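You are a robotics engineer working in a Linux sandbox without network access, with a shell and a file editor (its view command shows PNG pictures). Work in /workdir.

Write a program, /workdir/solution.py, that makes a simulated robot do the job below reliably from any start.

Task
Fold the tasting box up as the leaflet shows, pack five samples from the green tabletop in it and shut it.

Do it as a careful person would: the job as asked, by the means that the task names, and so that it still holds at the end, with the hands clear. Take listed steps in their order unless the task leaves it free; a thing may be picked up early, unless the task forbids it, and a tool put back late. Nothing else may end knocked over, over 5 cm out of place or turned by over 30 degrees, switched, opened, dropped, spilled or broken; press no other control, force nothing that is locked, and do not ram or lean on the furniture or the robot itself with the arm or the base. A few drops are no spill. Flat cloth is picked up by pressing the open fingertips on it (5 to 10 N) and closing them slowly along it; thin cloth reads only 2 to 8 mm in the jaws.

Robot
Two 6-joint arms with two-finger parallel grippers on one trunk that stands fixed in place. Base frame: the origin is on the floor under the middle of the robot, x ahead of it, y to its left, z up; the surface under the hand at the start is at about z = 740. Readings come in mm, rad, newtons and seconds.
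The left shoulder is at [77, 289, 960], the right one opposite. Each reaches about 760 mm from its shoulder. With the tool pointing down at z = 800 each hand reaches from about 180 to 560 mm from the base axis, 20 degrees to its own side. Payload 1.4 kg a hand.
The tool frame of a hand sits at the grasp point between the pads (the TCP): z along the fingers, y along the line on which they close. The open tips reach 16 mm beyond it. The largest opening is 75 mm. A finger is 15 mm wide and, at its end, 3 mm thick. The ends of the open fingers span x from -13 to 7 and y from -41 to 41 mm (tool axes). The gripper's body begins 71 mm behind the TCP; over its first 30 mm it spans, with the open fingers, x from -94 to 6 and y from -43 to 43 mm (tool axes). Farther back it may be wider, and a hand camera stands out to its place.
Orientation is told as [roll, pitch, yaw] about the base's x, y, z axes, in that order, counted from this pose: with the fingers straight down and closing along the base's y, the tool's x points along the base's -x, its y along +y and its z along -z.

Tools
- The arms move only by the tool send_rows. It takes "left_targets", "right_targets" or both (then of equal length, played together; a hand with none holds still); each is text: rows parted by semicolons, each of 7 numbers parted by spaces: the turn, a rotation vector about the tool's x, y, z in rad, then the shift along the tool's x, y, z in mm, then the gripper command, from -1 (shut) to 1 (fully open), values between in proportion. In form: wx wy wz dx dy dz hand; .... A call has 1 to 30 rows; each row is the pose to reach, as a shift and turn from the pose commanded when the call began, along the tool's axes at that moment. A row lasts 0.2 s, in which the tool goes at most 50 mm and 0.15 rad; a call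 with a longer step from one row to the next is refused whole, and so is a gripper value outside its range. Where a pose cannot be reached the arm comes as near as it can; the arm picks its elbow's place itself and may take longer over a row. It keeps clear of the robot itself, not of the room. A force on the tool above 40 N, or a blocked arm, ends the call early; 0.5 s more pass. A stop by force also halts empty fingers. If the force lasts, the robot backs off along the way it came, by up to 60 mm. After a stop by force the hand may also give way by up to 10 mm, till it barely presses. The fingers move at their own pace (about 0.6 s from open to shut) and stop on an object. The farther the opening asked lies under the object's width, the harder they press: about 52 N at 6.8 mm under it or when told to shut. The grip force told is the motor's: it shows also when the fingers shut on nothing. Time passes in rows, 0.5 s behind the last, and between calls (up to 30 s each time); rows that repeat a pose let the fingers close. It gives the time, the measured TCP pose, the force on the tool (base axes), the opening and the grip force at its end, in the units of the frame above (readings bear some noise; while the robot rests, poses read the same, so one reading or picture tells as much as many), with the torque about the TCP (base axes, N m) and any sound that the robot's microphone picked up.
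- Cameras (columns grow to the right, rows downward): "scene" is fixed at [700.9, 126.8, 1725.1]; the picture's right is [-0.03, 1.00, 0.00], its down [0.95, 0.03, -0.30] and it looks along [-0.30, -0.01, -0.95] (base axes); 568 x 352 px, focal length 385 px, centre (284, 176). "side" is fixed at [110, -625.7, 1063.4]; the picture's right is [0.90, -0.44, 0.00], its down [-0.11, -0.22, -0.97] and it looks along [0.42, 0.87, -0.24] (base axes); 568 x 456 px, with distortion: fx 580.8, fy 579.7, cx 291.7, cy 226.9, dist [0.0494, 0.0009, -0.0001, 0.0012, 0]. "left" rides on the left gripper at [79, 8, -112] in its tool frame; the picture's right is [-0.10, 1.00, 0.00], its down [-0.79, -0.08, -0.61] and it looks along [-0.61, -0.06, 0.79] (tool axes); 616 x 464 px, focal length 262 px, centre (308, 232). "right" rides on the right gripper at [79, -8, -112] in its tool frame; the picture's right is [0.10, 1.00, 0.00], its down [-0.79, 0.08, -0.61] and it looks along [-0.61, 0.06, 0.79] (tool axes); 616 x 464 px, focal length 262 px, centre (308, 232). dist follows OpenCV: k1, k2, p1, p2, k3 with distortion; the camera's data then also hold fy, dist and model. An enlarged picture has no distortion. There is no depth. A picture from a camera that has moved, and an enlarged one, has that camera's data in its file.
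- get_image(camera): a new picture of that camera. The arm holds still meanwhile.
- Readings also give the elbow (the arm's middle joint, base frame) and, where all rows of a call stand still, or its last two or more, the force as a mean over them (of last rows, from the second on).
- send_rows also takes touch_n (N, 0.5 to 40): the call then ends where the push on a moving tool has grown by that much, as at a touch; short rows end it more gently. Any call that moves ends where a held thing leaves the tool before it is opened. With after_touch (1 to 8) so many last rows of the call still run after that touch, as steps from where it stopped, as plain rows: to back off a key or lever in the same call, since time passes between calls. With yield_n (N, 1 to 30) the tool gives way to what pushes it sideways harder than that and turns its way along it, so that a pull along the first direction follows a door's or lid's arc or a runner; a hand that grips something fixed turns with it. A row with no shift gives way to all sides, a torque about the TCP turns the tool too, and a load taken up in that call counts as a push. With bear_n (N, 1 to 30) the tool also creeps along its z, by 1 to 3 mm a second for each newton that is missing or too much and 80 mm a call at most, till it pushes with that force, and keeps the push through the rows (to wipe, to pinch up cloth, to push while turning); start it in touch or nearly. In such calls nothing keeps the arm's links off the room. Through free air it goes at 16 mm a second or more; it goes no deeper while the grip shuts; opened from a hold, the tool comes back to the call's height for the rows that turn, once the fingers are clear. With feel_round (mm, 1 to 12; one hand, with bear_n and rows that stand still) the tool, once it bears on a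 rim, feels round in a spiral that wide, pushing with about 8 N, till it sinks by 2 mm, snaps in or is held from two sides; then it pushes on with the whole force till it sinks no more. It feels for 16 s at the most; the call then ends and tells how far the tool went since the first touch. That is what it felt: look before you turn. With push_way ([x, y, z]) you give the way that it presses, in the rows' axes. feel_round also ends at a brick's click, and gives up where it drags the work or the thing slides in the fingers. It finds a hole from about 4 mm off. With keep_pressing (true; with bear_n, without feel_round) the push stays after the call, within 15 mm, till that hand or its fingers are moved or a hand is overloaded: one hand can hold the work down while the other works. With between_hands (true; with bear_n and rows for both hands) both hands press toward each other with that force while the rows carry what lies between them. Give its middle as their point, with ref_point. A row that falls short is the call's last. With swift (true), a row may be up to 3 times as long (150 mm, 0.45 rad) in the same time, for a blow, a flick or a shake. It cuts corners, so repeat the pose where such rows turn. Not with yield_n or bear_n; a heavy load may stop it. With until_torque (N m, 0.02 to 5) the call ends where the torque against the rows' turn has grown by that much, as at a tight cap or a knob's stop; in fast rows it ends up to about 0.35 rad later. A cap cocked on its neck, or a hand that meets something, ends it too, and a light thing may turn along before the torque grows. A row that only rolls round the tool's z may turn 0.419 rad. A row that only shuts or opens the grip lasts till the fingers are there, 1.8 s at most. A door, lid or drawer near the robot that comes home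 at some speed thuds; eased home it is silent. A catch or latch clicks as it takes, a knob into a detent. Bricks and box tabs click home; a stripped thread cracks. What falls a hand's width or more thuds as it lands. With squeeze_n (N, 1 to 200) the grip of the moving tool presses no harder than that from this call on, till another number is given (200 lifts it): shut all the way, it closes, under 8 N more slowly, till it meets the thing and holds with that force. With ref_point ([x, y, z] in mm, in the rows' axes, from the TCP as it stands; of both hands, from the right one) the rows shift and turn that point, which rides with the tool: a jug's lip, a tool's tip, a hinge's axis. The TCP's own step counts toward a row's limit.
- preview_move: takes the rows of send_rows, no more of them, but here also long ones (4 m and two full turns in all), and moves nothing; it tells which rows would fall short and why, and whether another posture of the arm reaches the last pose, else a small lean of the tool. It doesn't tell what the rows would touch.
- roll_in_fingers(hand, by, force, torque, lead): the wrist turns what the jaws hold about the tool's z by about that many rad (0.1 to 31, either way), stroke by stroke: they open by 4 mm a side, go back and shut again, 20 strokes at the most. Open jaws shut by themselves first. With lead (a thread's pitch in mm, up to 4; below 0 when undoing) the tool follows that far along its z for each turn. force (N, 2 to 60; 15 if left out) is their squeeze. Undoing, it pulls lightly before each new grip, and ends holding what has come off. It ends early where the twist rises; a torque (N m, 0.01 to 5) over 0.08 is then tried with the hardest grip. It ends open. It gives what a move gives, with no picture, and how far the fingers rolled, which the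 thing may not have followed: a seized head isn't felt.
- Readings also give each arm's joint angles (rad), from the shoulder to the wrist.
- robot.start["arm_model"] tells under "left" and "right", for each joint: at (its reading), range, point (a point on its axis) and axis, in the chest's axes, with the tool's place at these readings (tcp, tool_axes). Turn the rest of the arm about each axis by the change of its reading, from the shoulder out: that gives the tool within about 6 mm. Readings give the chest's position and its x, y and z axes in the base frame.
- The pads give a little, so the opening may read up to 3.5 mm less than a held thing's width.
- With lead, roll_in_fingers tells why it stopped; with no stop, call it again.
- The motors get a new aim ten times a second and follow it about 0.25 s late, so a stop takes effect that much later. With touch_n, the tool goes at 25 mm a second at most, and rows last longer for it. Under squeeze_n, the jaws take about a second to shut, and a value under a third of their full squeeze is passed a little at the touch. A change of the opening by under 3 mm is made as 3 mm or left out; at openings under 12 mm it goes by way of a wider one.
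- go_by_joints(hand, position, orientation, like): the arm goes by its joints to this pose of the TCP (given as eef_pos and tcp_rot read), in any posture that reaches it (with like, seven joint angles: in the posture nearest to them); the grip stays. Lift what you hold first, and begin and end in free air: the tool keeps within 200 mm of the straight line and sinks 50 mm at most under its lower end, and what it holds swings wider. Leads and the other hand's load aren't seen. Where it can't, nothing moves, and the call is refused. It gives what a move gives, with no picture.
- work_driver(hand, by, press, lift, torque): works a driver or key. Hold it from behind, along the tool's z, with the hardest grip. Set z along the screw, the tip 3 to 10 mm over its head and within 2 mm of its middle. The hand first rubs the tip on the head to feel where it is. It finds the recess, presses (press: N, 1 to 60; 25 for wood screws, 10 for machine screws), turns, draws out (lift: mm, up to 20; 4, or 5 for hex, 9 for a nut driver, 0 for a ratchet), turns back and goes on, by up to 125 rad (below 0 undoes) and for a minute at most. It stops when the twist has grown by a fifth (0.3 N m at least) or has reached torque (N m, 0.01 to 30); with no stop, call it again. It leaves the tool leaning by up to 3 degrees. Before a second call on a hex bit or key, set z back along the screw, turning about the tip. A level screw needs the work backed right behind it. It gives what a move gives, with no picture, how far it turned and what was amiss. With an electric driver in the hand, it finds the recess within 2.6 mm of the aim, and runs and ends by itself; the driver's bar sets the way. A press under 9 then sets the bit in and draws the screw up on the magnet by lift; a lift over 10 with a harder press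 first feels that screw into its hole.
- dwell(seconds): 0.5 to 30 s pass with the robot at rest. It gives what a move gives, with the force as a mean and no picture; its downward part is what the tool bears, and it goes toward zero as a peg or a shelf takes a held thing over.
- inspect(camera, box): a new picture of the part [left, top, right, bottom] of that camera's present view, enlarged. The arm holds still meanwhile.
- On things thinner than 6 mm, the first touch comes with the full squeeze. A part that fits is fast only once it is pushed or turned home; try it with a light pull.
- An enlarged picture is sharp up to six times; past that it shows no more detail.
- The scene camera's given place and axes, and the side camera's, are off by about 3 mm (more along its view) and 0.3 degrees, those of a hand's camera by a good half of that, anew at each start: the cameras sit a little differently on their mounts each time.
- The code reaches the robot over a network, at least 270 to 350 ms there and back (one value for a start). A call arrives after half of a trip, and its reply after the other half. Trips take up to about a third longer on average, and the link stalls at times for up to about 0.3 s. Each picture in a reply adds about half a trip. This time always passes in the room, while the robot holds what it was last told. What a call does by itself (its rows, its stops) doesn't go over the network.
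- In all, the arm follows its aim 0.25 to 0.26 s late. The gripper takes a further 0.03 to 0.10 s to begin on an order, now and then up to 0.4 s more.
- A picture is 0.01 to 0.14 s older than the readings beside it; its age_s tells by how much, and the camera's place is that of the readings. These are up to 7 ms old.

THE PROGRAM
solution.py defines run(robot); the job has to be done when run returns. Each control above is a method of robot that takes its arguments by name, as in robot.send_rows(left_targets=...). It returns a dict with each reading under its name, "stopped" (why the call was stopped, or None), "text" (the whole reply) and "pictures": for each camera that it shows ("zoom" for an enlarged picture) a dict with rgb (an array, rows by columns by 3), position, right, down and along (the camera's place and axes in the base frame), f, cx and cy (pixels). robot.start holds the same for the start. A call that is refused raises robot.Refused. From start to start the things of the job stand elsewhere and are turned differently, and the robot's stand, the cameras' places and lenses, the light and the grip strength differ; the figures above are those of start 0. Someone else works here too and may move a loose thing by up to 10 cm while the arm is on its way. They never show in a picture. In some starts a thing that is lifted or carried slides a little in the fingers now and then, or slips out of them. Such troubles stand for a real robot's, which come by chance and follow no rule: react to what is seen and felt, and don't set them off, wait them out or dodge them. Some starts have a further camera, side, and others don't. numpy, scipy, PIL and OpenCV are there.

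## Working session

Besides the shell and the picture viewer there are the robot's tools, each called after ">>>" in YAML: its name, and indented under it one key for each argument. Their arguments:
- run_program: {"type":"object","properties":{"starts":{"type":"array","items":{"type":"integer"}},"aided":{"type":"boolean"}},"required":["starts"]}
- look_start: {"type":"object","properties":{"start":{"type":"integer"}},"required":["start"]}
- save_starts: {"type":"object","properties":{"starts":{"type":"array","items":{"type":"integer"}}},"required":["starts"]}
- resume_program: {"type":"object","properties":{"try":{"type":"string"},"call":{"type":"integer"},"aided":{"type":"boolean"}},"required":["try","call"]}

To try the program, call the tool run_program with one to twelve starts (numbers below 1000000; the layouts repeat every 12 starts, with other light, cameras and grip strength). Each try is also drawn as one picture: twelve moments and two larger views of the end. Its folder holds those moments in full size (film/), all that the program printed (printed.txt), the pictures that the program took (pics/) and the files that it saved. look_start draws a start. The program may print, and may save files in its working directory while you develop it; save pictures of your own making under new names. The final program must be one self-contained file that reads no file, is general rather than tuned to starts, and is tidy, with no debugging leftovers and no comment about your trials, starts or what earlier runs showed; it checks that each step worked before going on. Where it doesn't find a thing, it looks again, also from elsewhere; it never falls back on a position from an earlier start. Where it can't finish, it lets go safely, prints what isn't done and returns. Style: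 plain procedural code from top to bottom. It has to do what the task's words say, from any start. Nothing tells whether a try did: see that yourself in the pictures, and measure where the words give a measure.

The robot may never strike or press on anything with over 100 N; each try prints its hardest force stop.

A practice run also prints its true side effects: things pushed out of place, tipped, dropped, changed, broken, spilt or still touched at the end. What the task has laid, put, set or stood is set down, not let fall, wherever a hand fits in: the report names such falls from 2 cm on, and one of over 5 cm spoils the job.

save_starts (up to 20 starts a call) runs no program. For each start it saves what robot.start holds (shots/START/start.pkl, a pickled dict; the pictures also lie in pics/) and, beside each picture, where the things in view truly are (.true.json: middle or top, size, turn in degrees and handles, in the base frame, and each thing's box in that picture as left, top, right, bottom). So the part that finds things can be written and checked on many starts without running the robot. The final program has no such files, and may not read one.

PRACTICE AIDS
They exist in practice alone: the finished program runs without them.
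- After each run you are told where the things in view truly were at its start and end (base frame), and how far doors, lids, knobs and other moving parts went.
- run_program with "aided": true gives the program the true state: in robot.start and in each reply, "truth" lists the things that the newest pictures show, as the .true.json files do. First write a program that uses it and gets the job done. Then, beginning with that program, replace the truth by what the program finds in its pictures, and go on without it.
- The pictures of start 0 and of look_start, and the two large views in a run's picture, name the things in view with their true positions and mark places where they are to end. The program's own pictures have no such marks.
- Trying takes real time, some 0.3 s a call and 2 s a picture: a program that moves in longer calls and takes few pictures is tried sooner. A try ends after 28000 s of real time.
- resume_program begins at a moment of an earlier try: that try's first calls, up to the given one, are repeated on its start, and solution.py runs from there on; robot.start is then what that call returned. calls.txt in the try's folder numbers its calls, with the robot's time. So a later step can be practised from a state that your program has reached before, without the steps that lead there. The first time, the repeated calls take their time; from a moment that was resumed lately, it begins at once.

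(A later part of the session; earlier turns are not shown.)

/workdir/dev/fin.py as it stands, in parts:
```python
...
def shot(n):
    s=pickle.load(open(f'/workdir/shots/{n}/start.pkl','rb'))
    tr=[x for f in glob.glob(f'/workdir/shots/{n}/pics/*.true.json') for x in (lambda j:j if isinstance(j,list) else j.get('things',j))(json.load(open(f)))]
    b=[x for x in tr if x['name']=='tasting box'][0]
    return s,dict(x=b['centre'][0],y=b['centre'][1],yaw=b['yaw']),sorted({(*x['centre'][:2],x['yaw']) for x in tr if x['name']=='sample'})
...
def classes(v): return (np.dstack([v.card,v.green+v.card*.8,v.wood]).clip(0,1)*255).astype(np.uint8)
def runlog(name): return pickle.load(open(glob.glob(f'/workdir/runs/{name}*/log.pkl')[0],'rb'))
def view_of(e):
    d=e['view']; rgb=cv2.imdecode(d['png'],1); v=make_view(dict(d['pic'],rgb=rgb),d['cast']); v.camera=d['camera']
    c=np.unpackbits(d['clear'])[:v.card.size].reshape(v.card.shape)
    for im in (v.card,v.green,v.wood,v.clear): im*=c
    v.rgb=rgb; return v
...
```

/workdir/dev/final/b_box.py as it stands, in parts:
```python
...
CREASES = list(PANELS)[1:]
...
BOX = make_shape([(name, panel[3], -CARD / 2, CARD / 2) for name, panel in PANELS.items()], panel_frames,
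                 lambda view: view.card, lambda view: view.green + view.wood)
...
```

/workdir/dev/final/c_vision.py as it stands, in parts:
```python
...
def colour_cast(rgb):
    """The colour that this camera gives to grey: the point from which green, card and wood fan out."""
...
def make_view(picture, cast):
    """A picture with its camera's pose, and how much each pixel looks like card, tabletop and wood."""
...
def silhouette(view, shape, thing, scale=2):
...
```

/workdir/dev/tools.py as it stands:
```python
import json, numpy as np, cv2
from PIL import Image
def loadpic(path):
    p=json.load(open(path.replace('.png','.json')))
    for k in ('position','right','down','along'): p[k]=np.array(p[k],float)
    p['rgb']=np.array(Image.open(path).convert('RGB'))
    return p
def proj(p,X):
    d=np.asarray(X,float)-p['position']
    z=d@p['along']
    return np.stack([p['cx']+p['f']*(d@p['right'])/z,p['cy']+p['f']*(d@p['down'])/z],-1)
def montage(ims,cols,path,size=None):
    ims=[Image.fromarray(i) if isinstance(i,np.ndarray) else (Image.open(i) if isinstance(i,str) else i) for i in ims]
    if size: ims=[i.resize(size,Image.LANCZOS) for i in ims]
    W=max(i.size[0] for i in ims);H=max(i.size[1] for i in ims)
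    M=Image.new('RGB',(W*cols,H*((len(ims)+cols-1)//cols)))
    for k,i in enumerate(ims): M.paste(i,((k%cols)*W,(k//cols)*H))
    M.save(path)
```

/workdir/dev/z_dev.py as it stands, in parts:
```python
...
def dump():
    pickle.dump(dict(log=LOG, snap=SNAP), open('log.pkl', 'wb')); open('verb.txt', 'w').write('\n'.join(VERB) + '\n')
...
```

```bash
cd /workdir; cat dev/final/b_box.py dev/final/i_run.py; ls runs/062_start33 runs/062_start33/pics; cat runs/062_start33/printed.txt | cut -c1-300
```

```text
# ---------------------------------------------------------------- the box and the samples

CARD = 3.0
NEAR, FAR = -1, 1
END = {NEAR: 'near', FAR: 'far'}
SIDE_U, SIDE_HEIGHT, EAR_V, WALL_V, LID_V, FLAP_V = 96.5, 51.0, 73.3, 76.5, 127.7, 270.2


def mirrored(points):
    return points + [(-u, v) for u, v in points[::-1]]


def make_panels():
    """name: (parent, a point of the crease, the crease's axis, outline), in the flat blank."""
    panels = {
        'floor': (None, None, None, mirrored([(96.5, -76.5), (96.5, 76.5)])),
        'front': ('floor', -WALL_V * Y, -X, mirrored([(96.5, -76.5), (97.6, -82), (97.6, -127.5)])),
        'top': ('front', -127.5 * Y, -X, mirrored([(93.6, -127.5), (93.6, -134.3)])),
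        'inner': ('top', -134.3 * Y, -X, mirrored([(93.5, -134.3), (90.7, -182.5), (70.5, -182.5), (68.8, -185.4),
                                                   (37.2, -185.4), (35.5, -182.5)])),
        'back': ('floor', WALL_V * Y, X, mirrored([(96.3, 76.5), (96.3, 127.7)])),
        'lid': ('back', LID_V * Y, X, mirrored([(92.2, 127.7), (92.2, 270.2)])),
        'flap': ('lid', FLAP_V * Y, X, mirrored([(86.8, 270.2), (75.3, 312.4)])),
    }
    side = np.array([(96.5, -73.3), (147.3, -73.3), (147.3, 73.3), (96.5, 73.3)])
    ear = np.array([(99.5, 73.3), (145.3, 73.3), (145.3, 112.5), (135.2, 131.8), (99.5, 131.8)])
    wing = np.array([(92.2, 134), (100.5, 135.5), (109, 141), (117.5, 151), (126, 164), (134.6, 180.7),
                     (134.6, 246.7), (92.2, 263)])
    for s, end in END.items():
        panels[end + ' side'] = ('floor', s * SIDE_U * X, -s * Y, side * (s, 1))
        panels[end + ' front ear'] = (end + ' side', -EAR_V * Y, -X, ear * (s, -1))
        panels[end + ' back ear'] = (end + ' side', EAR_V * Y, X, ear * (s, 1))
        panels[end + ' wing'] = ('lid', s * 92.2 * X, -s * Y, wing * (s, 1))
    return panels


PANELS = make_panels()
CREASES = list(PANELS)[1:]
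PLACE = ('x', 'y', 'yaw')
FRONT_SHAPES = [dict(zip(('front', 'top', 'inner'), angles)) for angles in (
    (0, 0, 0), (14, 0, 0), (27, 0, 0), (40, 0, 0), (41, 28, 0), (41, 54, 0), (52, 50, 61), (90, 74, 105))]


def frame_of(thing):
    """The frame of a box or sample: a dict of x, y, yaw, and perhaps z, tilt, roll and a tip about the front edge."""
    turn = rot(Z, np.radians(thing['yaw'])) @ rot(X, np.radians(thing.get('tilt', 0)))
    turn = turn @ rot(Y, np.radians(thing.get('roll', 0)))
    return pose(turn, (thing['x'], thing['y'], TABLE + thing.get('z', 0))) @ turn_about(-78 * Y, X, thing.get('tip', 0))


def distance(a, b):
    return np.hypot(a['x'] - b['x'], a['y'] - b['y'])


def panel_frames(box):
    """Each panel's frame; the box's dict also holds the creases' angles under the panels' names."""
    frames = {'floor': frame_of(box) @ shift(0, 0, CARD / 2)}
    for name, (parent, point, axis, _) in PANELS.items():
        if parent:
            frames[name] = frames[parent] @ turn_about(point, axis, box.get(name, 0))
    return frames


def make_shape(plates, frames, is_thing, is_ground):
    """A thing made of plates (part, outline, lowest z, highest z), with points on their edges and inside them."""
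    layers, rim, inside = [], [], []
    names = list(dict.fromkeys(plate[0] for plate in plates))
    for name, outline, low, high in plates:
        part, outline = names.index(name), np.array(outline, float)
        following = np.roll(outline, -1, 0)
        edges = [(np.r_[a, z], np.r_[b, z]) for z in (low, high) for a, b in zip(outline, following)]
        layers += [(part, np.c_[outline, [z] * len(outline)]) for z in np.linspace(low, high, 2 + int(high - low) // 2)]
        for a, b in edges:
            length = np.linalg.norm(b - a)
            count = int(length / 5)
            rim += [np.r_[part, a + (b - a) * (k + 0.5) / count, (b - a) / length] for k in range(count)]
        pitch = max(6.0, np.ptp(outline, axis=0).min() / 5)
        grid = [np.arange(a + pitch / 2, b, pitch) for a, b in zip(outline.min(0), outline.max(0))]
        inside += [(part, u, v, (low + high) / 2) for u in grid[0] for v in grid[1]
                   if cv2.pointPolygonTest(outline.astype(np.float32), (u, v), False) > 0]
    return SimpleNamespace(names=names, frames=frames, layers=layers, rim=np.array(rim), inside=np.array(inside),
                           is_thing=is_thing, is_ground=is_ground)


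BOX = make_shape([(name, panel[3], -CARD / 2, CARD / 2) for name, panel in PANELS.items()], panel_frames,
                 lambda view: view.card, lambda view: view.green + view.wood)
SAMPLE = make_shape([('body', mirrored([(11.5, -19), (11.5, 41)]), 1, 21), ('body', mirrored([(6, -42), (6, -19)]), 6, 16)],
                    lambda sample: {'body': frame_of(sample)}, lambda view: view.clear - view.green,
                    lambda view: view.green)


def placed(shape, thing, rows):
    """Points of the shape, given as rows of (part, u, v, z), in the base frame."""
    frames = shape.frames(thing)
    T = np.array([frames[name] for name in shape.names])[rows[:, 0].astype(int)]
    return np.einsum('nij,nj->ni', T[:, :3, :3], rows[:, 1:4]) + T[:, :3, 3]
# ---------------------------------------------------------------- the job

def get_ready():
    """Finds the blank, the table and the samples, and learns how each arm's readings are off."""
    S.box, S.set, S.doubt, S.locked, S.packed = find_blank(), {}, (), {}, []
    survey(S.overview)
    find_samples(5)
    for hand in SIGN:
        for _ in range(3):
            fits, before = calibrate(hand), S.box
            S.box = find_blank()
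            if fits and is_near(before, 3, 1):
                break
        else:
            raise Stuck(f'the {hand} arm could not be calibrated')
    find_samples(5)


STEPS = [('finding the things', get_ready), ('raising the sides', raise_sides),
         ('turning the ears in', turn_ears_in), ('folding the front wall', fold_front),
         ('raising the back wall', raise_back_wall), ('folding the wings and the flap', fold_wings_and_flap),
         ('packing the samples', pack_samples), ('shutting the lid', shut_lid)]


def do(step):
    """Each step begins from whatever state it finds, so one that was halted is simply taken up again."""
    for _ in range(2):
        try:
            return step()
        except Halted as why:
            print(f'{why}; taking the step up again')
            let_go()
    step()


def run(robot):
    begin(robot)
    note_lenses(robot.start['pictures'])
    for done, (_, step) in enumerate(STEPS):
        try:
            do(step)
        except (Stuck, robot.Refused) as why:
            let_go()
            print(f'Stopped ({why}). Not done: ' + ', '.join(name for name, _ in STEPS[done:]))
            return
    print('The box is folded, packed and shut.')
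runs/062_start33:
calls.txt
film
film.png
log.pkl
pics
printed.txt
snaps.pkl
solution.py
verb.txt

runs/062_start33/pics:
000_left.json
000_left.png
000_right.json
000_right.png
000_scene.json
000_scene.png
000_side.json
000_side.png
002_scene.json
002_scene.png
005_scene.json
005_scene.png
008_scene.json
008_scene.png
STUCK in get_ready the blank was not found
```

View /workdir/runs/062_start33/pics/002_scene.png

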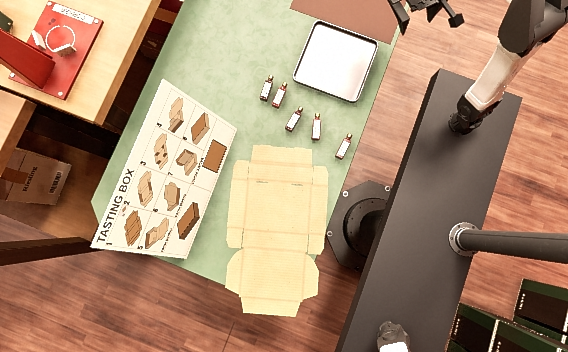

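```bash
cd /workdir; ls runs/062_start32/pics | tail -12; cat dev/v.py; cat dev/z_dev.py
```

```text
036_left.json
036_left.png
039_left.json
039_left.png
041_left.json
041_left.png
044_scene.json
044_scene.png
047_scene.json
047_scene.png
050_scene.json
050_scene.png
exec(open('/workdir/dev/fin.py').read())
import os
# v.py RUN n1 n2 ...: logged views with the fitted outline (from the next look)
g=runlog(sys.argv[1])['log']; ims=[]
for n in map(int,sys.argv[2:]):
    i=[k for k,e in enumerate(g) if e['n']==n][0]; e=g[i]; v=view_of(e)
    box=next((x['box'] for x in g[i:i+4] if 'box' in x), e['view']['box'])
    I=shown(v,BOX,box) if box else shown(v); C=classes(v)
    cv2.putText(I,str(n),(5,20),0,.6,(0,255,255),2)
    ims.append(cv2.resize(I,(560,380))); 
    if os.environ.get('C'): ims.append(cv2.resize(C,(560,380)))
while len(ims)%3 and len(ims)>3: ims.append(ims[0]*0)
cv2.imwrite('/tmp/m.png',np.vstack([np.hstack(ims[i:i+3]) for i in range(0,len(ims),3)])[...,::-1])
# ================================================================ DEV ONLY
import pickle, copy, time, glob, os, traceback
np.set_printoptions(precision=1, suppress=True, linewidth=200)
LOG, SNAP, VERB = [], [], []
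def say(*a):
    VERB.append('%4.0f ' % S.reply['t'] + ' '.join(map(str, a)))
def fmt(b):
    return ' '.join('%s=%.0f' % (''.join(w[0] for w in k.split()) if ' ' in k else k, v) for k, v in b.items() if abs(v) > 0.5 or k in PLACE)
def state():
    return copy.deepcopy({k: v for k, v in vars(S).items() if k not in ('robot', 'reply', 'overview')})
class Spy:
    def __init__(s, robot): s.r, s.n, s.start, s.Refused = robot, 0, robot.start, robot.Refused
    def __getattr__(s, name):
        def call(**k):
            r = getattr(s.r, name)(**k); s.n += 1
            LOG.append(dict(n=s.n, call=name, r={a: b for a, b in r.items() if a not in ('pictures', 'text')},
                            arm={h: (a.command.copy(), a.aim.copy(), a.slip.copy(), a.push.copy()) for h, a in S.arm.items()}))
            if r.get('pictures'): S.__dict__['_pic'] = list(r['pictures'].values())[0]
            extra = {a: r[a] for a in r if a not in s.start and 'mean' not in a and 'allow' not in a and 'so far' not in a and a not in ('truth', 'taken') and 'times;' not in a}
            if extra or r.get('stopped'): say('#%d' % s.n, name, 'STOP %s' % r['stopped'] if r.get('stopped') else '', extra)
            return r
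        return call
def wrap(name, after=None, before=None):
    if name not in globals(): return
    f = globals()[name]
    def g(*a, **k):
        if before: before(*a, **k)
        r = f(*a, **k)
        if after: after(r, *a, **k)
        return r
    globals()[name] = g
def _took(v, camera, *a, **k):
    p = S.__dict__.pop('_pic')
    if not DRY: LOG[-1]['view'] = dict(cam=camera, png=cv2.imencode('.png', p['rgb'])[1], pic={a: b for a, b in p.items() if a != 'rgb'}, camera=v.camera, cast=S.lens[camera].cast,
                           clear=np.packbits(v.clear > 0), box=dict(getattr(S, 'box', {})))
    v.n = S.robot.n
wrap('take', _took)
def _fitted(r, hand, sightings):
    LOG[-1]['sightings'] = (hand, list(sightings), r)
wrap('fit_errors', _fitted)
def _calibrated(r, hand):
    e = [x for x in LOG if 'sightings' in x][-1]['sightings']
    say('cal', hand, r, len(e[1]), e[2][1]); say('   ', e[2][0])
wrap('calibrate', _calibrated)
def _looked(r, *hands, **k):
    LOG[-1]['box'] = dict(S.box)
    say('#%d' % S.robot.n, 'look', *[h[0] for h in hands], 'moved %.0f:' % r, fmt(S.box), truth())
wrap('look', _looked)
def truth():
    t = S.reply.get('truth') or []
    s = ' '.join('%s=%.0f' % (''.join(w[0] for w in x['name'][12:].replace('left', 'near').replace('right', 'far').split()), x['now']) for x in t if abs(x.get('now', 0)) > 1)
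    if 'pack' in STEP: s = str([(*[int(c) for c in x['centre']], int(x['yaw'])) for x in t if x['name'] == 'sample'])
    return '| TRUE %s %s' % ([(x['centre'], x['yaw'], x.get('tilt')) for x in t if x['name'] == 'tasting box'], s) if t else ''
def where(h):
    B = frame_of(S.box); a = apply(inv(B) @ here(h), TIP)
    return '%s%s e%s F%s w%.1f N%.0f' % (h[0], a.round().astype(int), (a - apply(inv(B) @ S.arm[h].aim, TIP)).round().astype(int), np.round(S.reply[h + '_wrist_force']).astype(int), opening(h), S.reply[h + '_grasp_force'])
def _play(*a, **k):
    global _hands
    _hands = [h for h in SIGN if S.arm[h].rows]
def _played(r, *a, **k):
    import sys
    f = sys._getframe(2)
    while f.f_code.co_name in ('g', 'dwell', 'take', 'look'): f = f.f_back
    if _hands and hasattr(S, 'set') and f.f_code.co_name not in ('calibrate', 'find_blank'): say('  #%d' % S.robot.n, f.f_code.co_name, *[where(h) for h in _hands], truth())
wrap('play', _played, _play)
wrap('look_at_sample', lambda r, a: say('#%d' % S.robot.n, 'sample', [round(a[k]) for k in PLACE], truth()))
wrap('find_samples', lambda r, *a: say('samples', [[round(a[k]) for k in PLACE] for a in S.samples]))
wrap('find_blank', lambda r: say('blank', fmt(r)))
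wrap('best_place', lambda r, *a: say('place', fmt(r), 'room %.0f' % room_around(r)))
wrap('survey', lambda r, v: say('table edge', S.table[:, 0, 0].min(), 'left', S.table[:, 0, 1].max()))
wrap('box_has_moved', lambda r: r and say('BOX HAS MOVED'))
wrap('look_into_tray', lambda r: say('#%d' % S.robot.n, 'in tray', r, S.packed, [[round(a[k]) for k in PLACE] for a in S.samples], truth()))
wrap('dislodge', lambda r, v: say('dislodged', S.sweeps))
_glide = glide
def glide(hand, T=None, *a, **k):
    try: return _glide(hand, T, *a, **k)
    except Halted:
        import sys
        f = sys._getframe(1); A = S.arm[hand].aim if T is None else T
        say('UNREACHABLE', hand, f.f_code.co_name, f.f_lineno, f.f_back.f_code.co_name, f.f_back.f_lineno, apply(A, TIP).round(), joints_for(hand, A)); raise
def dump():
    pickle.dump(dict(log=LOG, snap=SNAP), open('log.pkl', 'wb')); open('verb.txt', 'w').write('\n'.join(VERB) + '\n')
DRY = False
def checkpoint(tag):
    play(); SNAP.append(dict(tag=tag, n=S.robot.n, t=S.reply['t'], state=state())); say('==== #%d' % S.robot.n, tag)
def restore(robot):
    """in a resumed try: the state saved by an earlier try at this very moment"""
    key = (round(robot.start['t'], 1), robot.start['left_eef_pos'], robot.start['right_eef_pos'])
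    for f in sorted(glob.glob('/workdir/runs/*/snaps.pkl'), reverse=True):
        for c in pickle.load(open(f, 'rb')):
            if abs(c['t'] - key[0]) < 4 and np.abs(np.subtract(c['at'], key[1:])).max() < 1.5:
                vars(S).update({'locked': {}, 'picked': None, **c['state']}); S.robot, S.reply = Spy(robot), robot.start; S.robot.n = c['n']
                print('restored', f.split('/')[-2], c['tag']); return c['tag']
    raise Exception('no checkpoint at %s' % (key,))
FIRST, LAST, STEP = None, None, ''
def run(robot):
    global STEP
    t0 = time.time(); steps_ = [f.__name__ for _, f in STEPS]; times = []
    try:
        if robot.start['t'] > 1: k = steps_.index(restore(robot))
        else: begin(Spy(robot)); note_lenses(robot.start['pictures']); k = 0
        for STEP in steps_[k:]:
            if STEP != steps_[0]: checkpoint(STEP); SNAP[-1]['at'] = (S.reply['left_eef_pos'], S.reply['right_eef_pos']); times.append('%s#%d' % (''.join(w[0] for w in STEP.split('_')), S.robot.n))
            if STEP == LAST: break
            if STEP == 'raise_back_wall' and not S.locked: S.locked = {'front': 90, 'top': 83, 'inner': 97, **{name: 90 for s in END for name in (side(s), ear(s, -1))}}; S.box.update(S.locked)
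            do(globals().get('dry_' + STEP) if DRY and 'dry_' + STEP in globals() else globals()[STEP])
        else: STEP = 'END'
        play(); print('reached', STEP, *times, 'wall %.0f' % (time.time() - t0))
    except Stuck as why:
        print('STUCK in', STEP, why, *times); say('STUCK', why); let_go()
    except Exception:
        print('CRASH in', STEP, *times, traceback.format_exc()[-700:])
    finally:
        if not DRY: dump(); pickle.dump([c for c in SNAP if 'at' in c], open('snaps.pkl', 'wb'))
def dry_get_ready():
    S.box, S.set, S.doubt, S.locked, S.packed = find_blank(), {}, (), {}, []; survey(S.overview); find_samples(5)
```

```bash
cd /workdir; cat > /tmp/a.py <<'E'
exec(open('/workdir/dev/fin.py').read())
ims=[]
for name,k in (('062_start33',0),('062_start32',0),('062_start32',-1)):
    g=[e for e in runlog(name)['log'] if 'view' in e and e['view']['cam']=='scene']
    v=view_of(g[k]); print(name,g[k]['n'],g[k]['view']['cast'])
    ims.append(np.hstack([v.rgb,classes(v)]))
    if name.endswith('33'): print(v.rgb[200:203,270:273], v.rgb[40,220],v.rgb[320,180])
cv2.imwrite('/tmp/m.png',np.vstack(ims)[...,::-1])
E
python3 /tmp/a.py
```

```text
062_start33 2 [0.07 0.06]
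[[[253 236 185]
  [252 235 184]
  [252 236 184]]

 [[255 240 188]
  [255 238 186]
  [255 241 189]]

 [[253 236 182]
  [253 236 183]
  [255 241 188]]] [225 229 193] [183 116  88]
062_start32 2 [ 0.03 -0.04]
062_start32 38 [ 0.03 -0.04]
```

View /tmp/m.png

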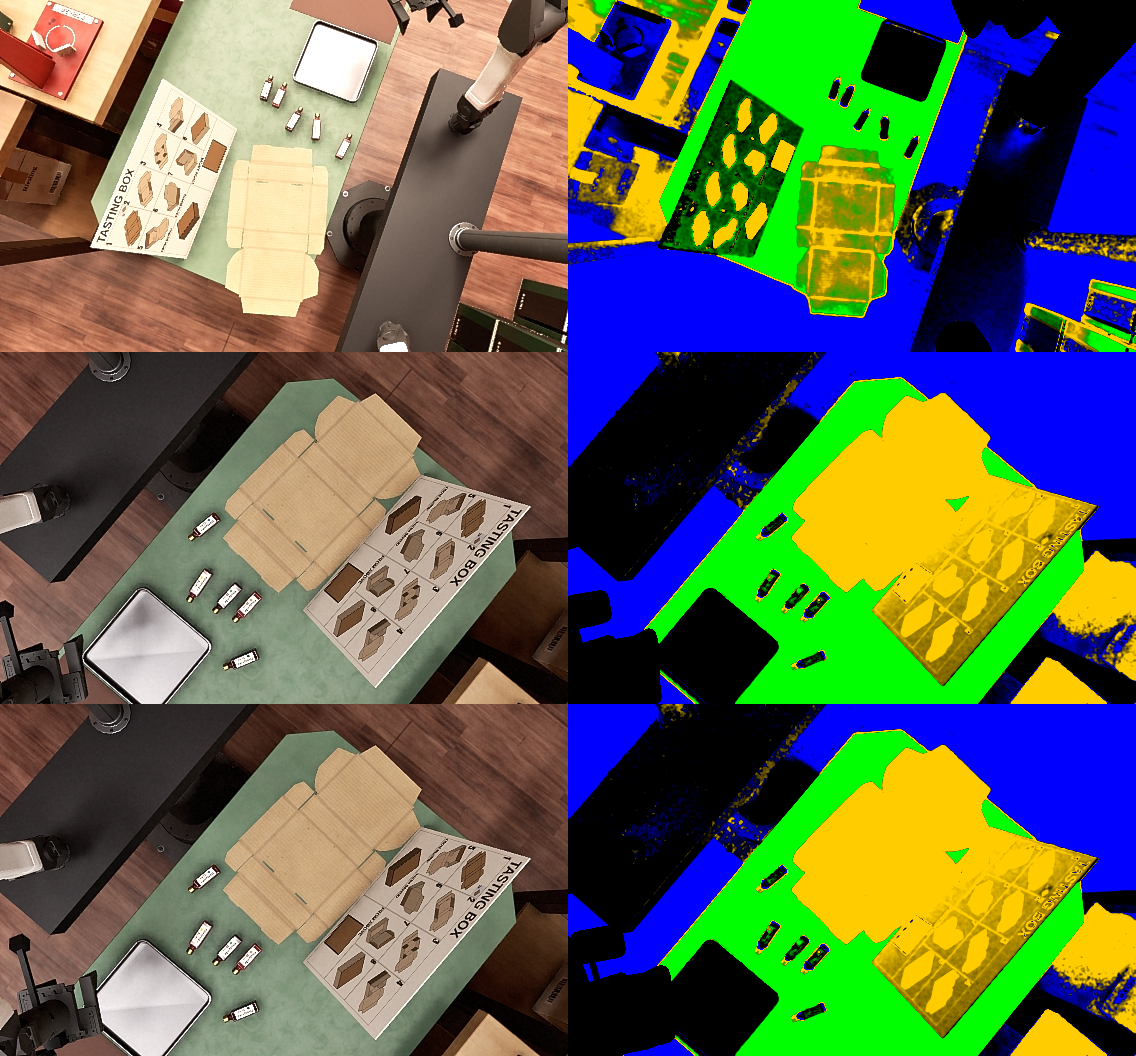

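>>> save_starts:
  starts: [100,101,102,103,104,105,106,107,108,109,110,111,112,113,114,115,116,117,118,119]

```text
shots/100: start.pkl, pics/000_scene.true.json, pics/000_right.true.json, pics/000_left.true.json, pics/000_side.true.json
shots/101: start.pkl, pics/000_scene.true.json, pics/000_right.true.json, pics/000_left.true.json, pics/000_side.true.json
shots/102: start.pkl, pics/000_scene.true.json, pics/000_right.true.json, pics/000_left.true.json, pics/000_side.true.json
shots/103: start.pkl, pics/000_scene.true.json, pics/000_right.true.json, pics/000_left.true.json, pics/000_side.true.json
shots/104: start.pkl, pics/000_scene.true.json, pics/000_right.true.json, pics/000_left.true.json, pics/000_side.true.json
shots/105: start.pkl, pics/000_scene.true.json, pics/000_right.true.json, pics/000_left.true.json, pics/000_side.true.json
shots/106: start.pkl, pics/000_scene.true.json, pics/000_right.true.json, pics/000_left.true.json, pics/000_side.true.json
shots/107: start.pkl, pics/000_scene.true.json, pics/000_right.true.json, pics/000_left.true.json, pics/000_side.true.json
shots/108: start.pkl, pics/000_scene.true.json, pics/000_right.true.json, pics/000_left.true.json, pics/000_side.true.json
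shots/109: start.pkl, pics/000_scene.true.json, pics/000_right.true.json, pics/000_left.true.json, pics/000_side.true.json
shots/110: start.pkl, pics/000_scene.true.json, pics/000_right.true.json, pics/000_left.true.json, pics/000_side.true.json
shots/111: start.pkl, pics/000_scene.true.json, pics/000_right.true.json, pics/000_left.true.json, pics/000_side.true.json
shots/112: start.pkl, pics/000_scene.true.json, pics/000_right.true.json, pics/000_left.true.json, pics/000_side.true.json
shots/113: start.pkl, pics/000_scene.true.json, pics/000_right.true.json, pics/000_left.true.json, pics/000_side.true.json
shots/114: start.pkl, pics/000_scene.true.json, pics/000_right.true.json, pics/000_left.true.json, pics/000_side.true.json
shots/115: start.pkl, pics/000_scene.true.json, pics/000_right.true.json, pics/000_left.true.json, pics/000_side.true.json
shots/116: start.pkl, pics/000_scene.true.json, pics/000_right.true.json, pics/000_left.true.json, pics/000_side.true.json
shots/117: start.pkl, pics/000_scene.true.json, pics/000_right.true.json, pics/000_left.true.json, pics/000_side.true.json
shots/118: start.pkl, pics/000_scene.true.json, pics/000_right.true.json, pics/000_left.true.json, pics/000_side.true.json
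shots/119: start.pkl, pics/000_scene.true.json, pics/000_right.true.json, pics/000_left.true.json, pics/000_side.true.json
```

>>> save_starts:
  starts: [120,121,122,123,124,125,126,127,128,129,130,131,132,133,134,135,136,137,138,139]

```text
shots/120: start.pkl, pics/000_scene.true.json, pics/000_right.true.json, pics/000_left.true.json, pics/000_side.true.json
shots/121: start.pkl, pics/000_scene.true.json, pics/000_right.true.json, pics/000_left.true.json, pics/000_side.true.json
shots/122: start.pkl, pics/000_scene.true.json, pics/000_right.true.json, pics/000_left.true.json, pics/000_side.true.json
shots/123: start.pkl, pics/000_scene.true.json, pics/000_right.true.json, pics/000_left.true.json, pics/000_side.true.json
shots/124: start.pkl, pics/000_scene.true.json, pics/000_right.true.json, pics/000_left.true.json, pics/000_side.true.json
shots/125: start.pkl, pics/000_scene.true.json, pics/000_right.true.json, pics/000_left.true.json, pics/000_side.true.json
shots/126: start.pkl, pics/000_scene.true.json, pics/000_right.true.json, pics/000_left.true.json, pics/000_side.true.json
shots/127: start.pkl, pics/000_scene.true.json, pics/000_right.true.json, pics/000_left.true.json, pics/000_side.true.json
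shots/128: start.pkl, pics/000_scene.true.json, pics/000_right.true.json, pics/000_left.true.json, pics/000_side.true.json
shots/129: start.pkl, pics/000_scene.true.json, pics/000_right.true.json, pics/000_left.true.json, pics/000_side.true.json
shots/130: start.pkl, pics/000_scene.true.json, pics/000_right.true.json, pics/000_left.true.json, pics/000_side.true.json
shots/131: start.pkl, pics/000_scene.true.json, pics/000_right.true.json, pics/000_left.true.json, pics/000_side.true.json
shots/132: start.pkl, pics/000_scene.true.json, pics/000_right.true.json, pics/000_left.true.json, pics/000_side.true.json
shots/133: start.pkl, pics/000_scene.true.json, pics/000_right.true.json, pics/000_left.true.json, pics/000_side.true.json
shots/134: start.pkl, pics/000_scene.true.json, pics/000_right.true.json, pics/000_left.true.json, pics/000_side.true.json
shots/135: start.pkl, pics/000_scene.true.json, pics/000_right.true.json, pics/000_left.true.json, pics/000_side.true.json
shots/136: start.pkl, pics/000_scene.true.json, pics/000_right.true.json, pics/000_left.true.json, pics/000_side.true.json
shots/137: start.pkl, pics/000_scene.true.json, pics/000_right.true.json, pics/000_left.true.json, pics/000_side.true.json
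shots/138: start.pkl, pics/000_scene.true.json, pics/000_right.true.json, pics/000_left.true.json, pics/000_side.true.json
shots/139: start.pkl, pics/000_scene.true.json, pics/000_right.true.json, pics/000_left.true.json, pics/000_side.true.json
```

>>> save_starts:
  starts: [140,141,142,143,144,145,146,147,148,149,150,151,152,153,154,155,156,157,158,159]

```text
shots/140: start.pkl, pics/000_scene.true.json, pics/000_right.true.json, pics/000_left.true.json, pics/000_side.true.json
shots/141: start.pkl, pics/000_scene.true.json, pics/000_right.true.json, pics/000_left.true.json, pics/000_side.true.json
shots/142: start.pkl, pics/000_scene.true.json, pics/000_right.true.json, pics/000_left.true.json, pics/000_side.true.json
shots/143: start.pkl, pics/000_scene.true.json, pics/000_right.true.json, pics/000_left.true.json, pics/000_side.true.json
shots/144: start.pkl, pics/000_scene.true.json, pics/000_right.true.json, pics/000_left.true.json, pics/000_side.true.json
shots/145: start.pkl, pics/000_scene.true.json, pics/000_right.true.json, pics/000_left.true.json, pics/000_side.true.json
shots/146: start.pkl, pics/000_scene.true.json, pics/000_right.true.json, pics/000_left.true.json, pics/000_side.true.json
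shots/147: start.pkl, pics/000_scene.true.json, pics/000_right.true.json, pics/000_left.true.json, pics/000_side.true.json
shots/148: start.pkl, pics/000_scene.true.json, pics/000_right.true.json, pics/000_left.true.json, pics/000_side.true.json
shots/149: start.pkl, pics/000_scene.true.json, pics/000_right.true.json, pics/000_left.true.json, pics/000_side.true.json
shots/150: start.pkl, pics/000_scene.true.json, pics/000_right.true.json, pics/000_left.true.json, pics/000_side.true.json
shots/151: start.pkl, pics/000_scene.true.json, pics/000_right.true.json, pics/000_left.true.json, pics/000_side.true.json
shots/152: start.pkl, pics/000_scene.true.json, pics/000_right.true.json, pics/000_left.true.json, pics/000_side.true.json
shots/153: start.pkl, pics/000_scene.true.json, pics/000_right.true.json, pics/000_left.true.json, pics/000_side.true.json
shots/154: start.pkl, pics/000_scene.true.json, pics/000_right.true.json, pics/000_left.true.json, pics/000_side.true.json
shots/155: start.pkl, pics/000_scene.true.json, pics/000_right.true.json, pics/000_left.true.json, pics/000_side.true.json
shots/156: start.pkl, pics/000_scene.true.json, pics/000_right.true.json, pics/000_left.true.json, pics/000_side.true.json
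shots/157: start.pkl, pics/000_scene.true.json, pics/000_right.true.json, pics/000_left.true.json, pics/000_side.true.json
shots/158: start.pkl, pics/000_scene.true.json, pics/000_right.true.json, pics/000_left.true.json, pics/000_side.true.json
shots/159: start.pkl, pics/000_scene.true.json, pics/000_right.true.json, pics/000_left.true.json, pics/000_side.true.json
```

>>> save_starts:
  starts: [25,26,27,28,29,30,31,32,33,34,35,36,160,161,162,163,164,165,166,167]

```text
shots/25: start.pkl, pics/000_scene.true.json, pics/000_right.true.json, pics/000_left.true.json, pics/000_side.true.json
shots/26: start.pkl, pics/000_scene.true.json, pics/000_right.true.json, pics/000_left.true.json, pics/000_side.true.json
shots/27: start.pkl, pics/000_scene.true.json, pics/000_right.true.json, pics/000_left.true.json, pics/000_side.true.json
shots/28: start.pkl, pics/000_scene.true.json, pics/000_right.true.json, pics/000_left.true.json, pics/000_side.true.json
shots/29: start.pkl, pics/000_scene.true.json, pics/000_right.true.json, pics/000_left.true.json, pics/000_side.true.json
shots/30: start.pkl, pics/000_scene.true.json, pics/000_right.true.json, pics/000_left.true.json, pics/000_side.true.json
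shots/31: start.pkl, pics/000_scene.true.json, pics/000_right.true.json, pics/000_left.true.json, pics/000_side.true.json
shots/32: start.pkl, pics/000_scene.true.json, pics/000_right.true.json, pics/000_left.true.json, pics/000_side.true.json
shots/33: start.pkl, pics/000_scene.true.json, pics/000_right.true.json, pics/000_left.true.json, pics/000_side.true.json
shots/34: start.pkl, pics/000_scene.true.json, pics/000_right.true.json, pics/000_left.true.json, pics/000_side.true.json
shots/35: start.pkl, pics/000_scene.true.json, pics/000_right.true.json, pics/000_left.true.json, pics/000_side.true.json
shots/36: start.pkl, pics/000_scene.true.json, pics/000_right.true.json, pics/000_left.true.json, pics/000_side.true.json
shots/160: start.pkl, pics/000_scene.true.json, pics/000_right.true.json, pics/000_left.true.json, pics/000_side.true.json
shots/161: start.pkl, pics/000_scene.true.json, pics/000_right.true.json, pics/000_left.true.json, pics/000_side.true.json
shots/162: start.pkl, pics/000_scene.true.json, pics/000_right.true.json, pics/000_left.true.json, pics/000_side.true.json
shots/163: start.pkl, pics/000_scene.true.json, pics/000_right.true.json, pics/000_left.true.json, pics/000_side.true.json
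shots/164: start.pkl, pics/000_scene.true.json, pics/000_right.true.json, pics/000_left.true.json, pics/000_side.true.json
shots/165: start.pkl, pics/000_scene.true.json, pics/000_right.true.json, pics/000_left.true.json, pics/000_side.true.json
shots/166: start.pkl, pics/000_scene.true.json, pics/000_right.true.json, pics/000_left.true.json, pics/000_side.true.json
shots/167: start.pkl, pics/000_scene.true.json, pics/000_right.true.json, pics/000_left.true.json, pics/000_side.true.json
```

```bash
cd /workdir; nproc
cat > /tmp/a.py <<'E'
exec(open('/workdir/dev/fin.py').read())
import os
N=sorted(int(x) for x in os.listdir('/workdir/shots'))
rows=[];ims={}
for n in N:
    s,b,sm=shot(n); 
    for cam in ('scene','left'):
        p=s['pictures'][cam]; cast=colour_cast(p['rgb']); v=make_view(p,cast)
        box=dict(dict.fromkeys(CREASES,0.0),**b,tip=0)
        m=silhouette(v,BOX,box,1)>0
        er=ndimage.binary_erosion(m,iterations=5 if cam=='scene' else 25)
        if cam=='left': er[260:]=False
        if er.sum()<200: continue
        rgb=p['rgb']; c=v.colours
        cm=np.median(c[er],0); 
        g=v.green>.5; g&=~ndimage.binary_dilation(m,iterations=5)
        gm=np.median(c[g],0)
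        rows.append((n,cam,cast,np.median(rgb[er],0),np.degrees(np.arctan2(cm[1],cm[0])),np.hypot(*cm),np.degrees(np.arctan2(gm[1],gm[0])),np.hypot(*gm),v.card[er].mean(),v.green[er].mean()))
        ims[n,cam]=(rgb,classes(v))
for cam in ('scene','left'):
    r=[x for x in rows if x[1]==cam]; print(cam,len(r))
    A=np.array([x[4:] for x in r]); print(np.percentile(A,[0,5,50,95,100],axis=0))
    print('R',np.percentile([x[3][0] for x in r],[0,5,25,50,75,95,100]))
    for x in sorted(r,key=lambda x:x[8])[:12]: print(x[0],x[2],x[3],np.array(x[4:]))
pickle.dump((rows,ims),open('/tmp/cls.pkl','wb'))
E
python3 /tmp/a.py
```

```text
2
scene 105
[[ 49.84   0.16 120.29   0.14   0.49   0.  ]
 [ 56.17   0.22 122.34   0.19   0.54   0.  ]
 [ 64.77   0.31 124.38   0.24   0.92   0.  ]
 [ 68.65   0.37 126.34   0.27   1.     0.  ]
 [ 77.55   0.4  128.36   0.28   1.     0.04]]
R [159.  166.4 184.  197.  209.  225.6 255. ]
13 [-0.09 -0.09] [168. 159. 126.] [ 49.84   0.16 124.63   0.24   0.49   0.04]
120 [0.07 0.04] [207. 163. 114.] [ 54.82   0.22 122.77   0.25   0.53   0.  ]
100 [0.06 0.06] [192. 157. 112.] [ 56.83   0.22 125.73   0.23   0.53   0.  ]
148 [ 0.06 -0.03] [160. 126.  93.] [ 49.94   0.22 124.87   0.27   0.54   0.  ]
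124 [0.1  0.06] [186. 143. 100.] [ 56.02   0.23 125.34   0.25   0.54   0.  ]
131 [0.06 0.07] [194. 155. 105.] [ 52.87   0.24 124.97   0.25   0.54   0.  ]
143 [0.06 0.03] [166. 131.  92.] [ 56.76   0.26 126.3    0.26   0.55   0.  ]
146 [0.07 0.04] [191. 157. 112.] [ 68.     0.29 124.98   0.24   0.59   0.  ]
16 [0.04 0.01] [182. 144. 101.] [ 61.96   0.35 124.21   0.26   0.6    0.  ]
19 [0.04 0.04] [164. 125.  87.] [ 55.94   0.31 125.07   0.28   0.61   0.  ]
103 [ 0.03 -0.04] [166. 132.  96.] [ 61.48   0.37 127.02   0.28   0.61   0.03]
105 [0.01 0.01] [196. 167. 121.] [ 65.5    0.31 124.72   0.26   0.62   0.  ]
left 105
[[ 58.7    0.22 118.05   0.15   0.88   0.  ]
 [ 60.33   0.26 120.17   0.16   0.9    0.  ]
 [ 63.64   0.32 122.31   0.22   0.98   0.  ]
 [ 67.17   0.38 124.09   0.25   1.     0.  ]
 [ 68.06   0.41 127.2    0.27   1.     0.  ]]
R [136.  177.8 195.  205.  215.  235.4 246. ]
5 [0.07 0.01] [239. 205. 165.] [ 68.06   0.22 127.2    0.16   0.88   0.  ]
126 [ 0.04 -0.01] [218. 187. 147.] [ 65.57   0.26 122.13   0.22   0.88   0.  ]
140 [ 0.01 -0.04] [190. 163. 125.] [ 64.47   0.32 121.56   0.25   0.89   0.  ]
29 [-0.01  0.01] [192. 172. 130.] [ 66.6    0.29 122.18   0.2    0.89   0.  ]
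32 [-0.01 -0.06] [209. 179. 138.] [ 62.     0.35 123.44   0.24   0.9    0.  ]
125 [-0.07 -0.04] [189. 181. 141.] [ 65.64   0.3  120.31   0.21   0.9    0.  ]
149 [0.01 0.04] [211. 185. 137.] [ 65.01   0.28 122.84   0.2    0.9    0.  ]
164 [0.01 0.04] [200. 177. 135.] [ 64.71   0.25 123.04   0.2    0.91   0.  ]
104 [ 0.07 -0.01] [208. 173. 132.] [ 65.83   0.29 122.49   0.24   0.91   0.  ]
20 [0.04 0.01] [211. 177. 130.] [ 65.39   0.31 121.93   0.24   0.91   0.  ]
18 [0.04 0.01] [206. 177. 134.] [ 65.84   0.28 122.92   0.22   0.92   0.  ]
116 [0.03 0.01] [233. 199. 149.] [ 63.63   0.29 121.13   0.23   0.92   0.  ]
```

```bash
cd /workdir; cat > /tmp/a.py <<'E'
exec(open('/workdir/dev/fin.py').read())
rows,ims=pickle.load(open('/tmp/cls.pkl','rb'))
r=[x for x in rows if x[1]=='scene']
for x in sorted(r,key=lambda x:-x[3][0])[:8]: print(x[0],x[2],x[3],np.array(x[4:]))
sel=[x[0] for x in sorted(r,key=lambda x:-x[3][0])[:6]]+[x[0] for x in sorted(r,key=lambda x:x[3][0])[:6]]+[13,120,100,124]
T=[]
for n in sel:
    a,b=ims[n,'scene']; I=cv2.resize(np.hstack([a,b]),(760,236),interpolation=cv2.INTER_AREA); cv2.putText(I,str(n),(5,20),0,.7,(0,255,255),2); T.append(I)
cv2.imwrite('/tmp/m.png',np.vstack([np.hstack(T[i:i+2]) for i in range(0,16,2)])[...,::-1])
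E
python3 /tmp/a.py
```

```text
33 [0.07 0.06] [255. 225. 168.] [ 77.55   0.24 120.29   0.17   0.91   0.02]
159 [0.04 0.03] [244. 216. 175.] [ 65.29   0.2  125.11   0.14   0.97   0.  ]
101 [0.01 0.01] [235. 202. 148.] [ 65.59   0.32 124.81   0.24   1.     0.  ]
127 [0.04 0.06] [228. 193. 137.] [ 66.22   0.29 121.12   0.23   0.91   0.  ]
166 [ 0.01 -0.01] [227. 202. 158.] [ 66.58   0.27 124.15   0.21   1.     0.  ]
10 [0.06 0.04] [226. 188. 134.] [ 66.15   0.31 123.63   0.22   1.     0.  ]
125 [0.04 0.06] [224. 183. 127.] [ 63.6    0.34 123.74   0.24   1.     0.  ]
152 [0.01 0.03] [223. 200. 159.] [ 64.92   0.22 125.2    0.17   1.     0.  ]
```

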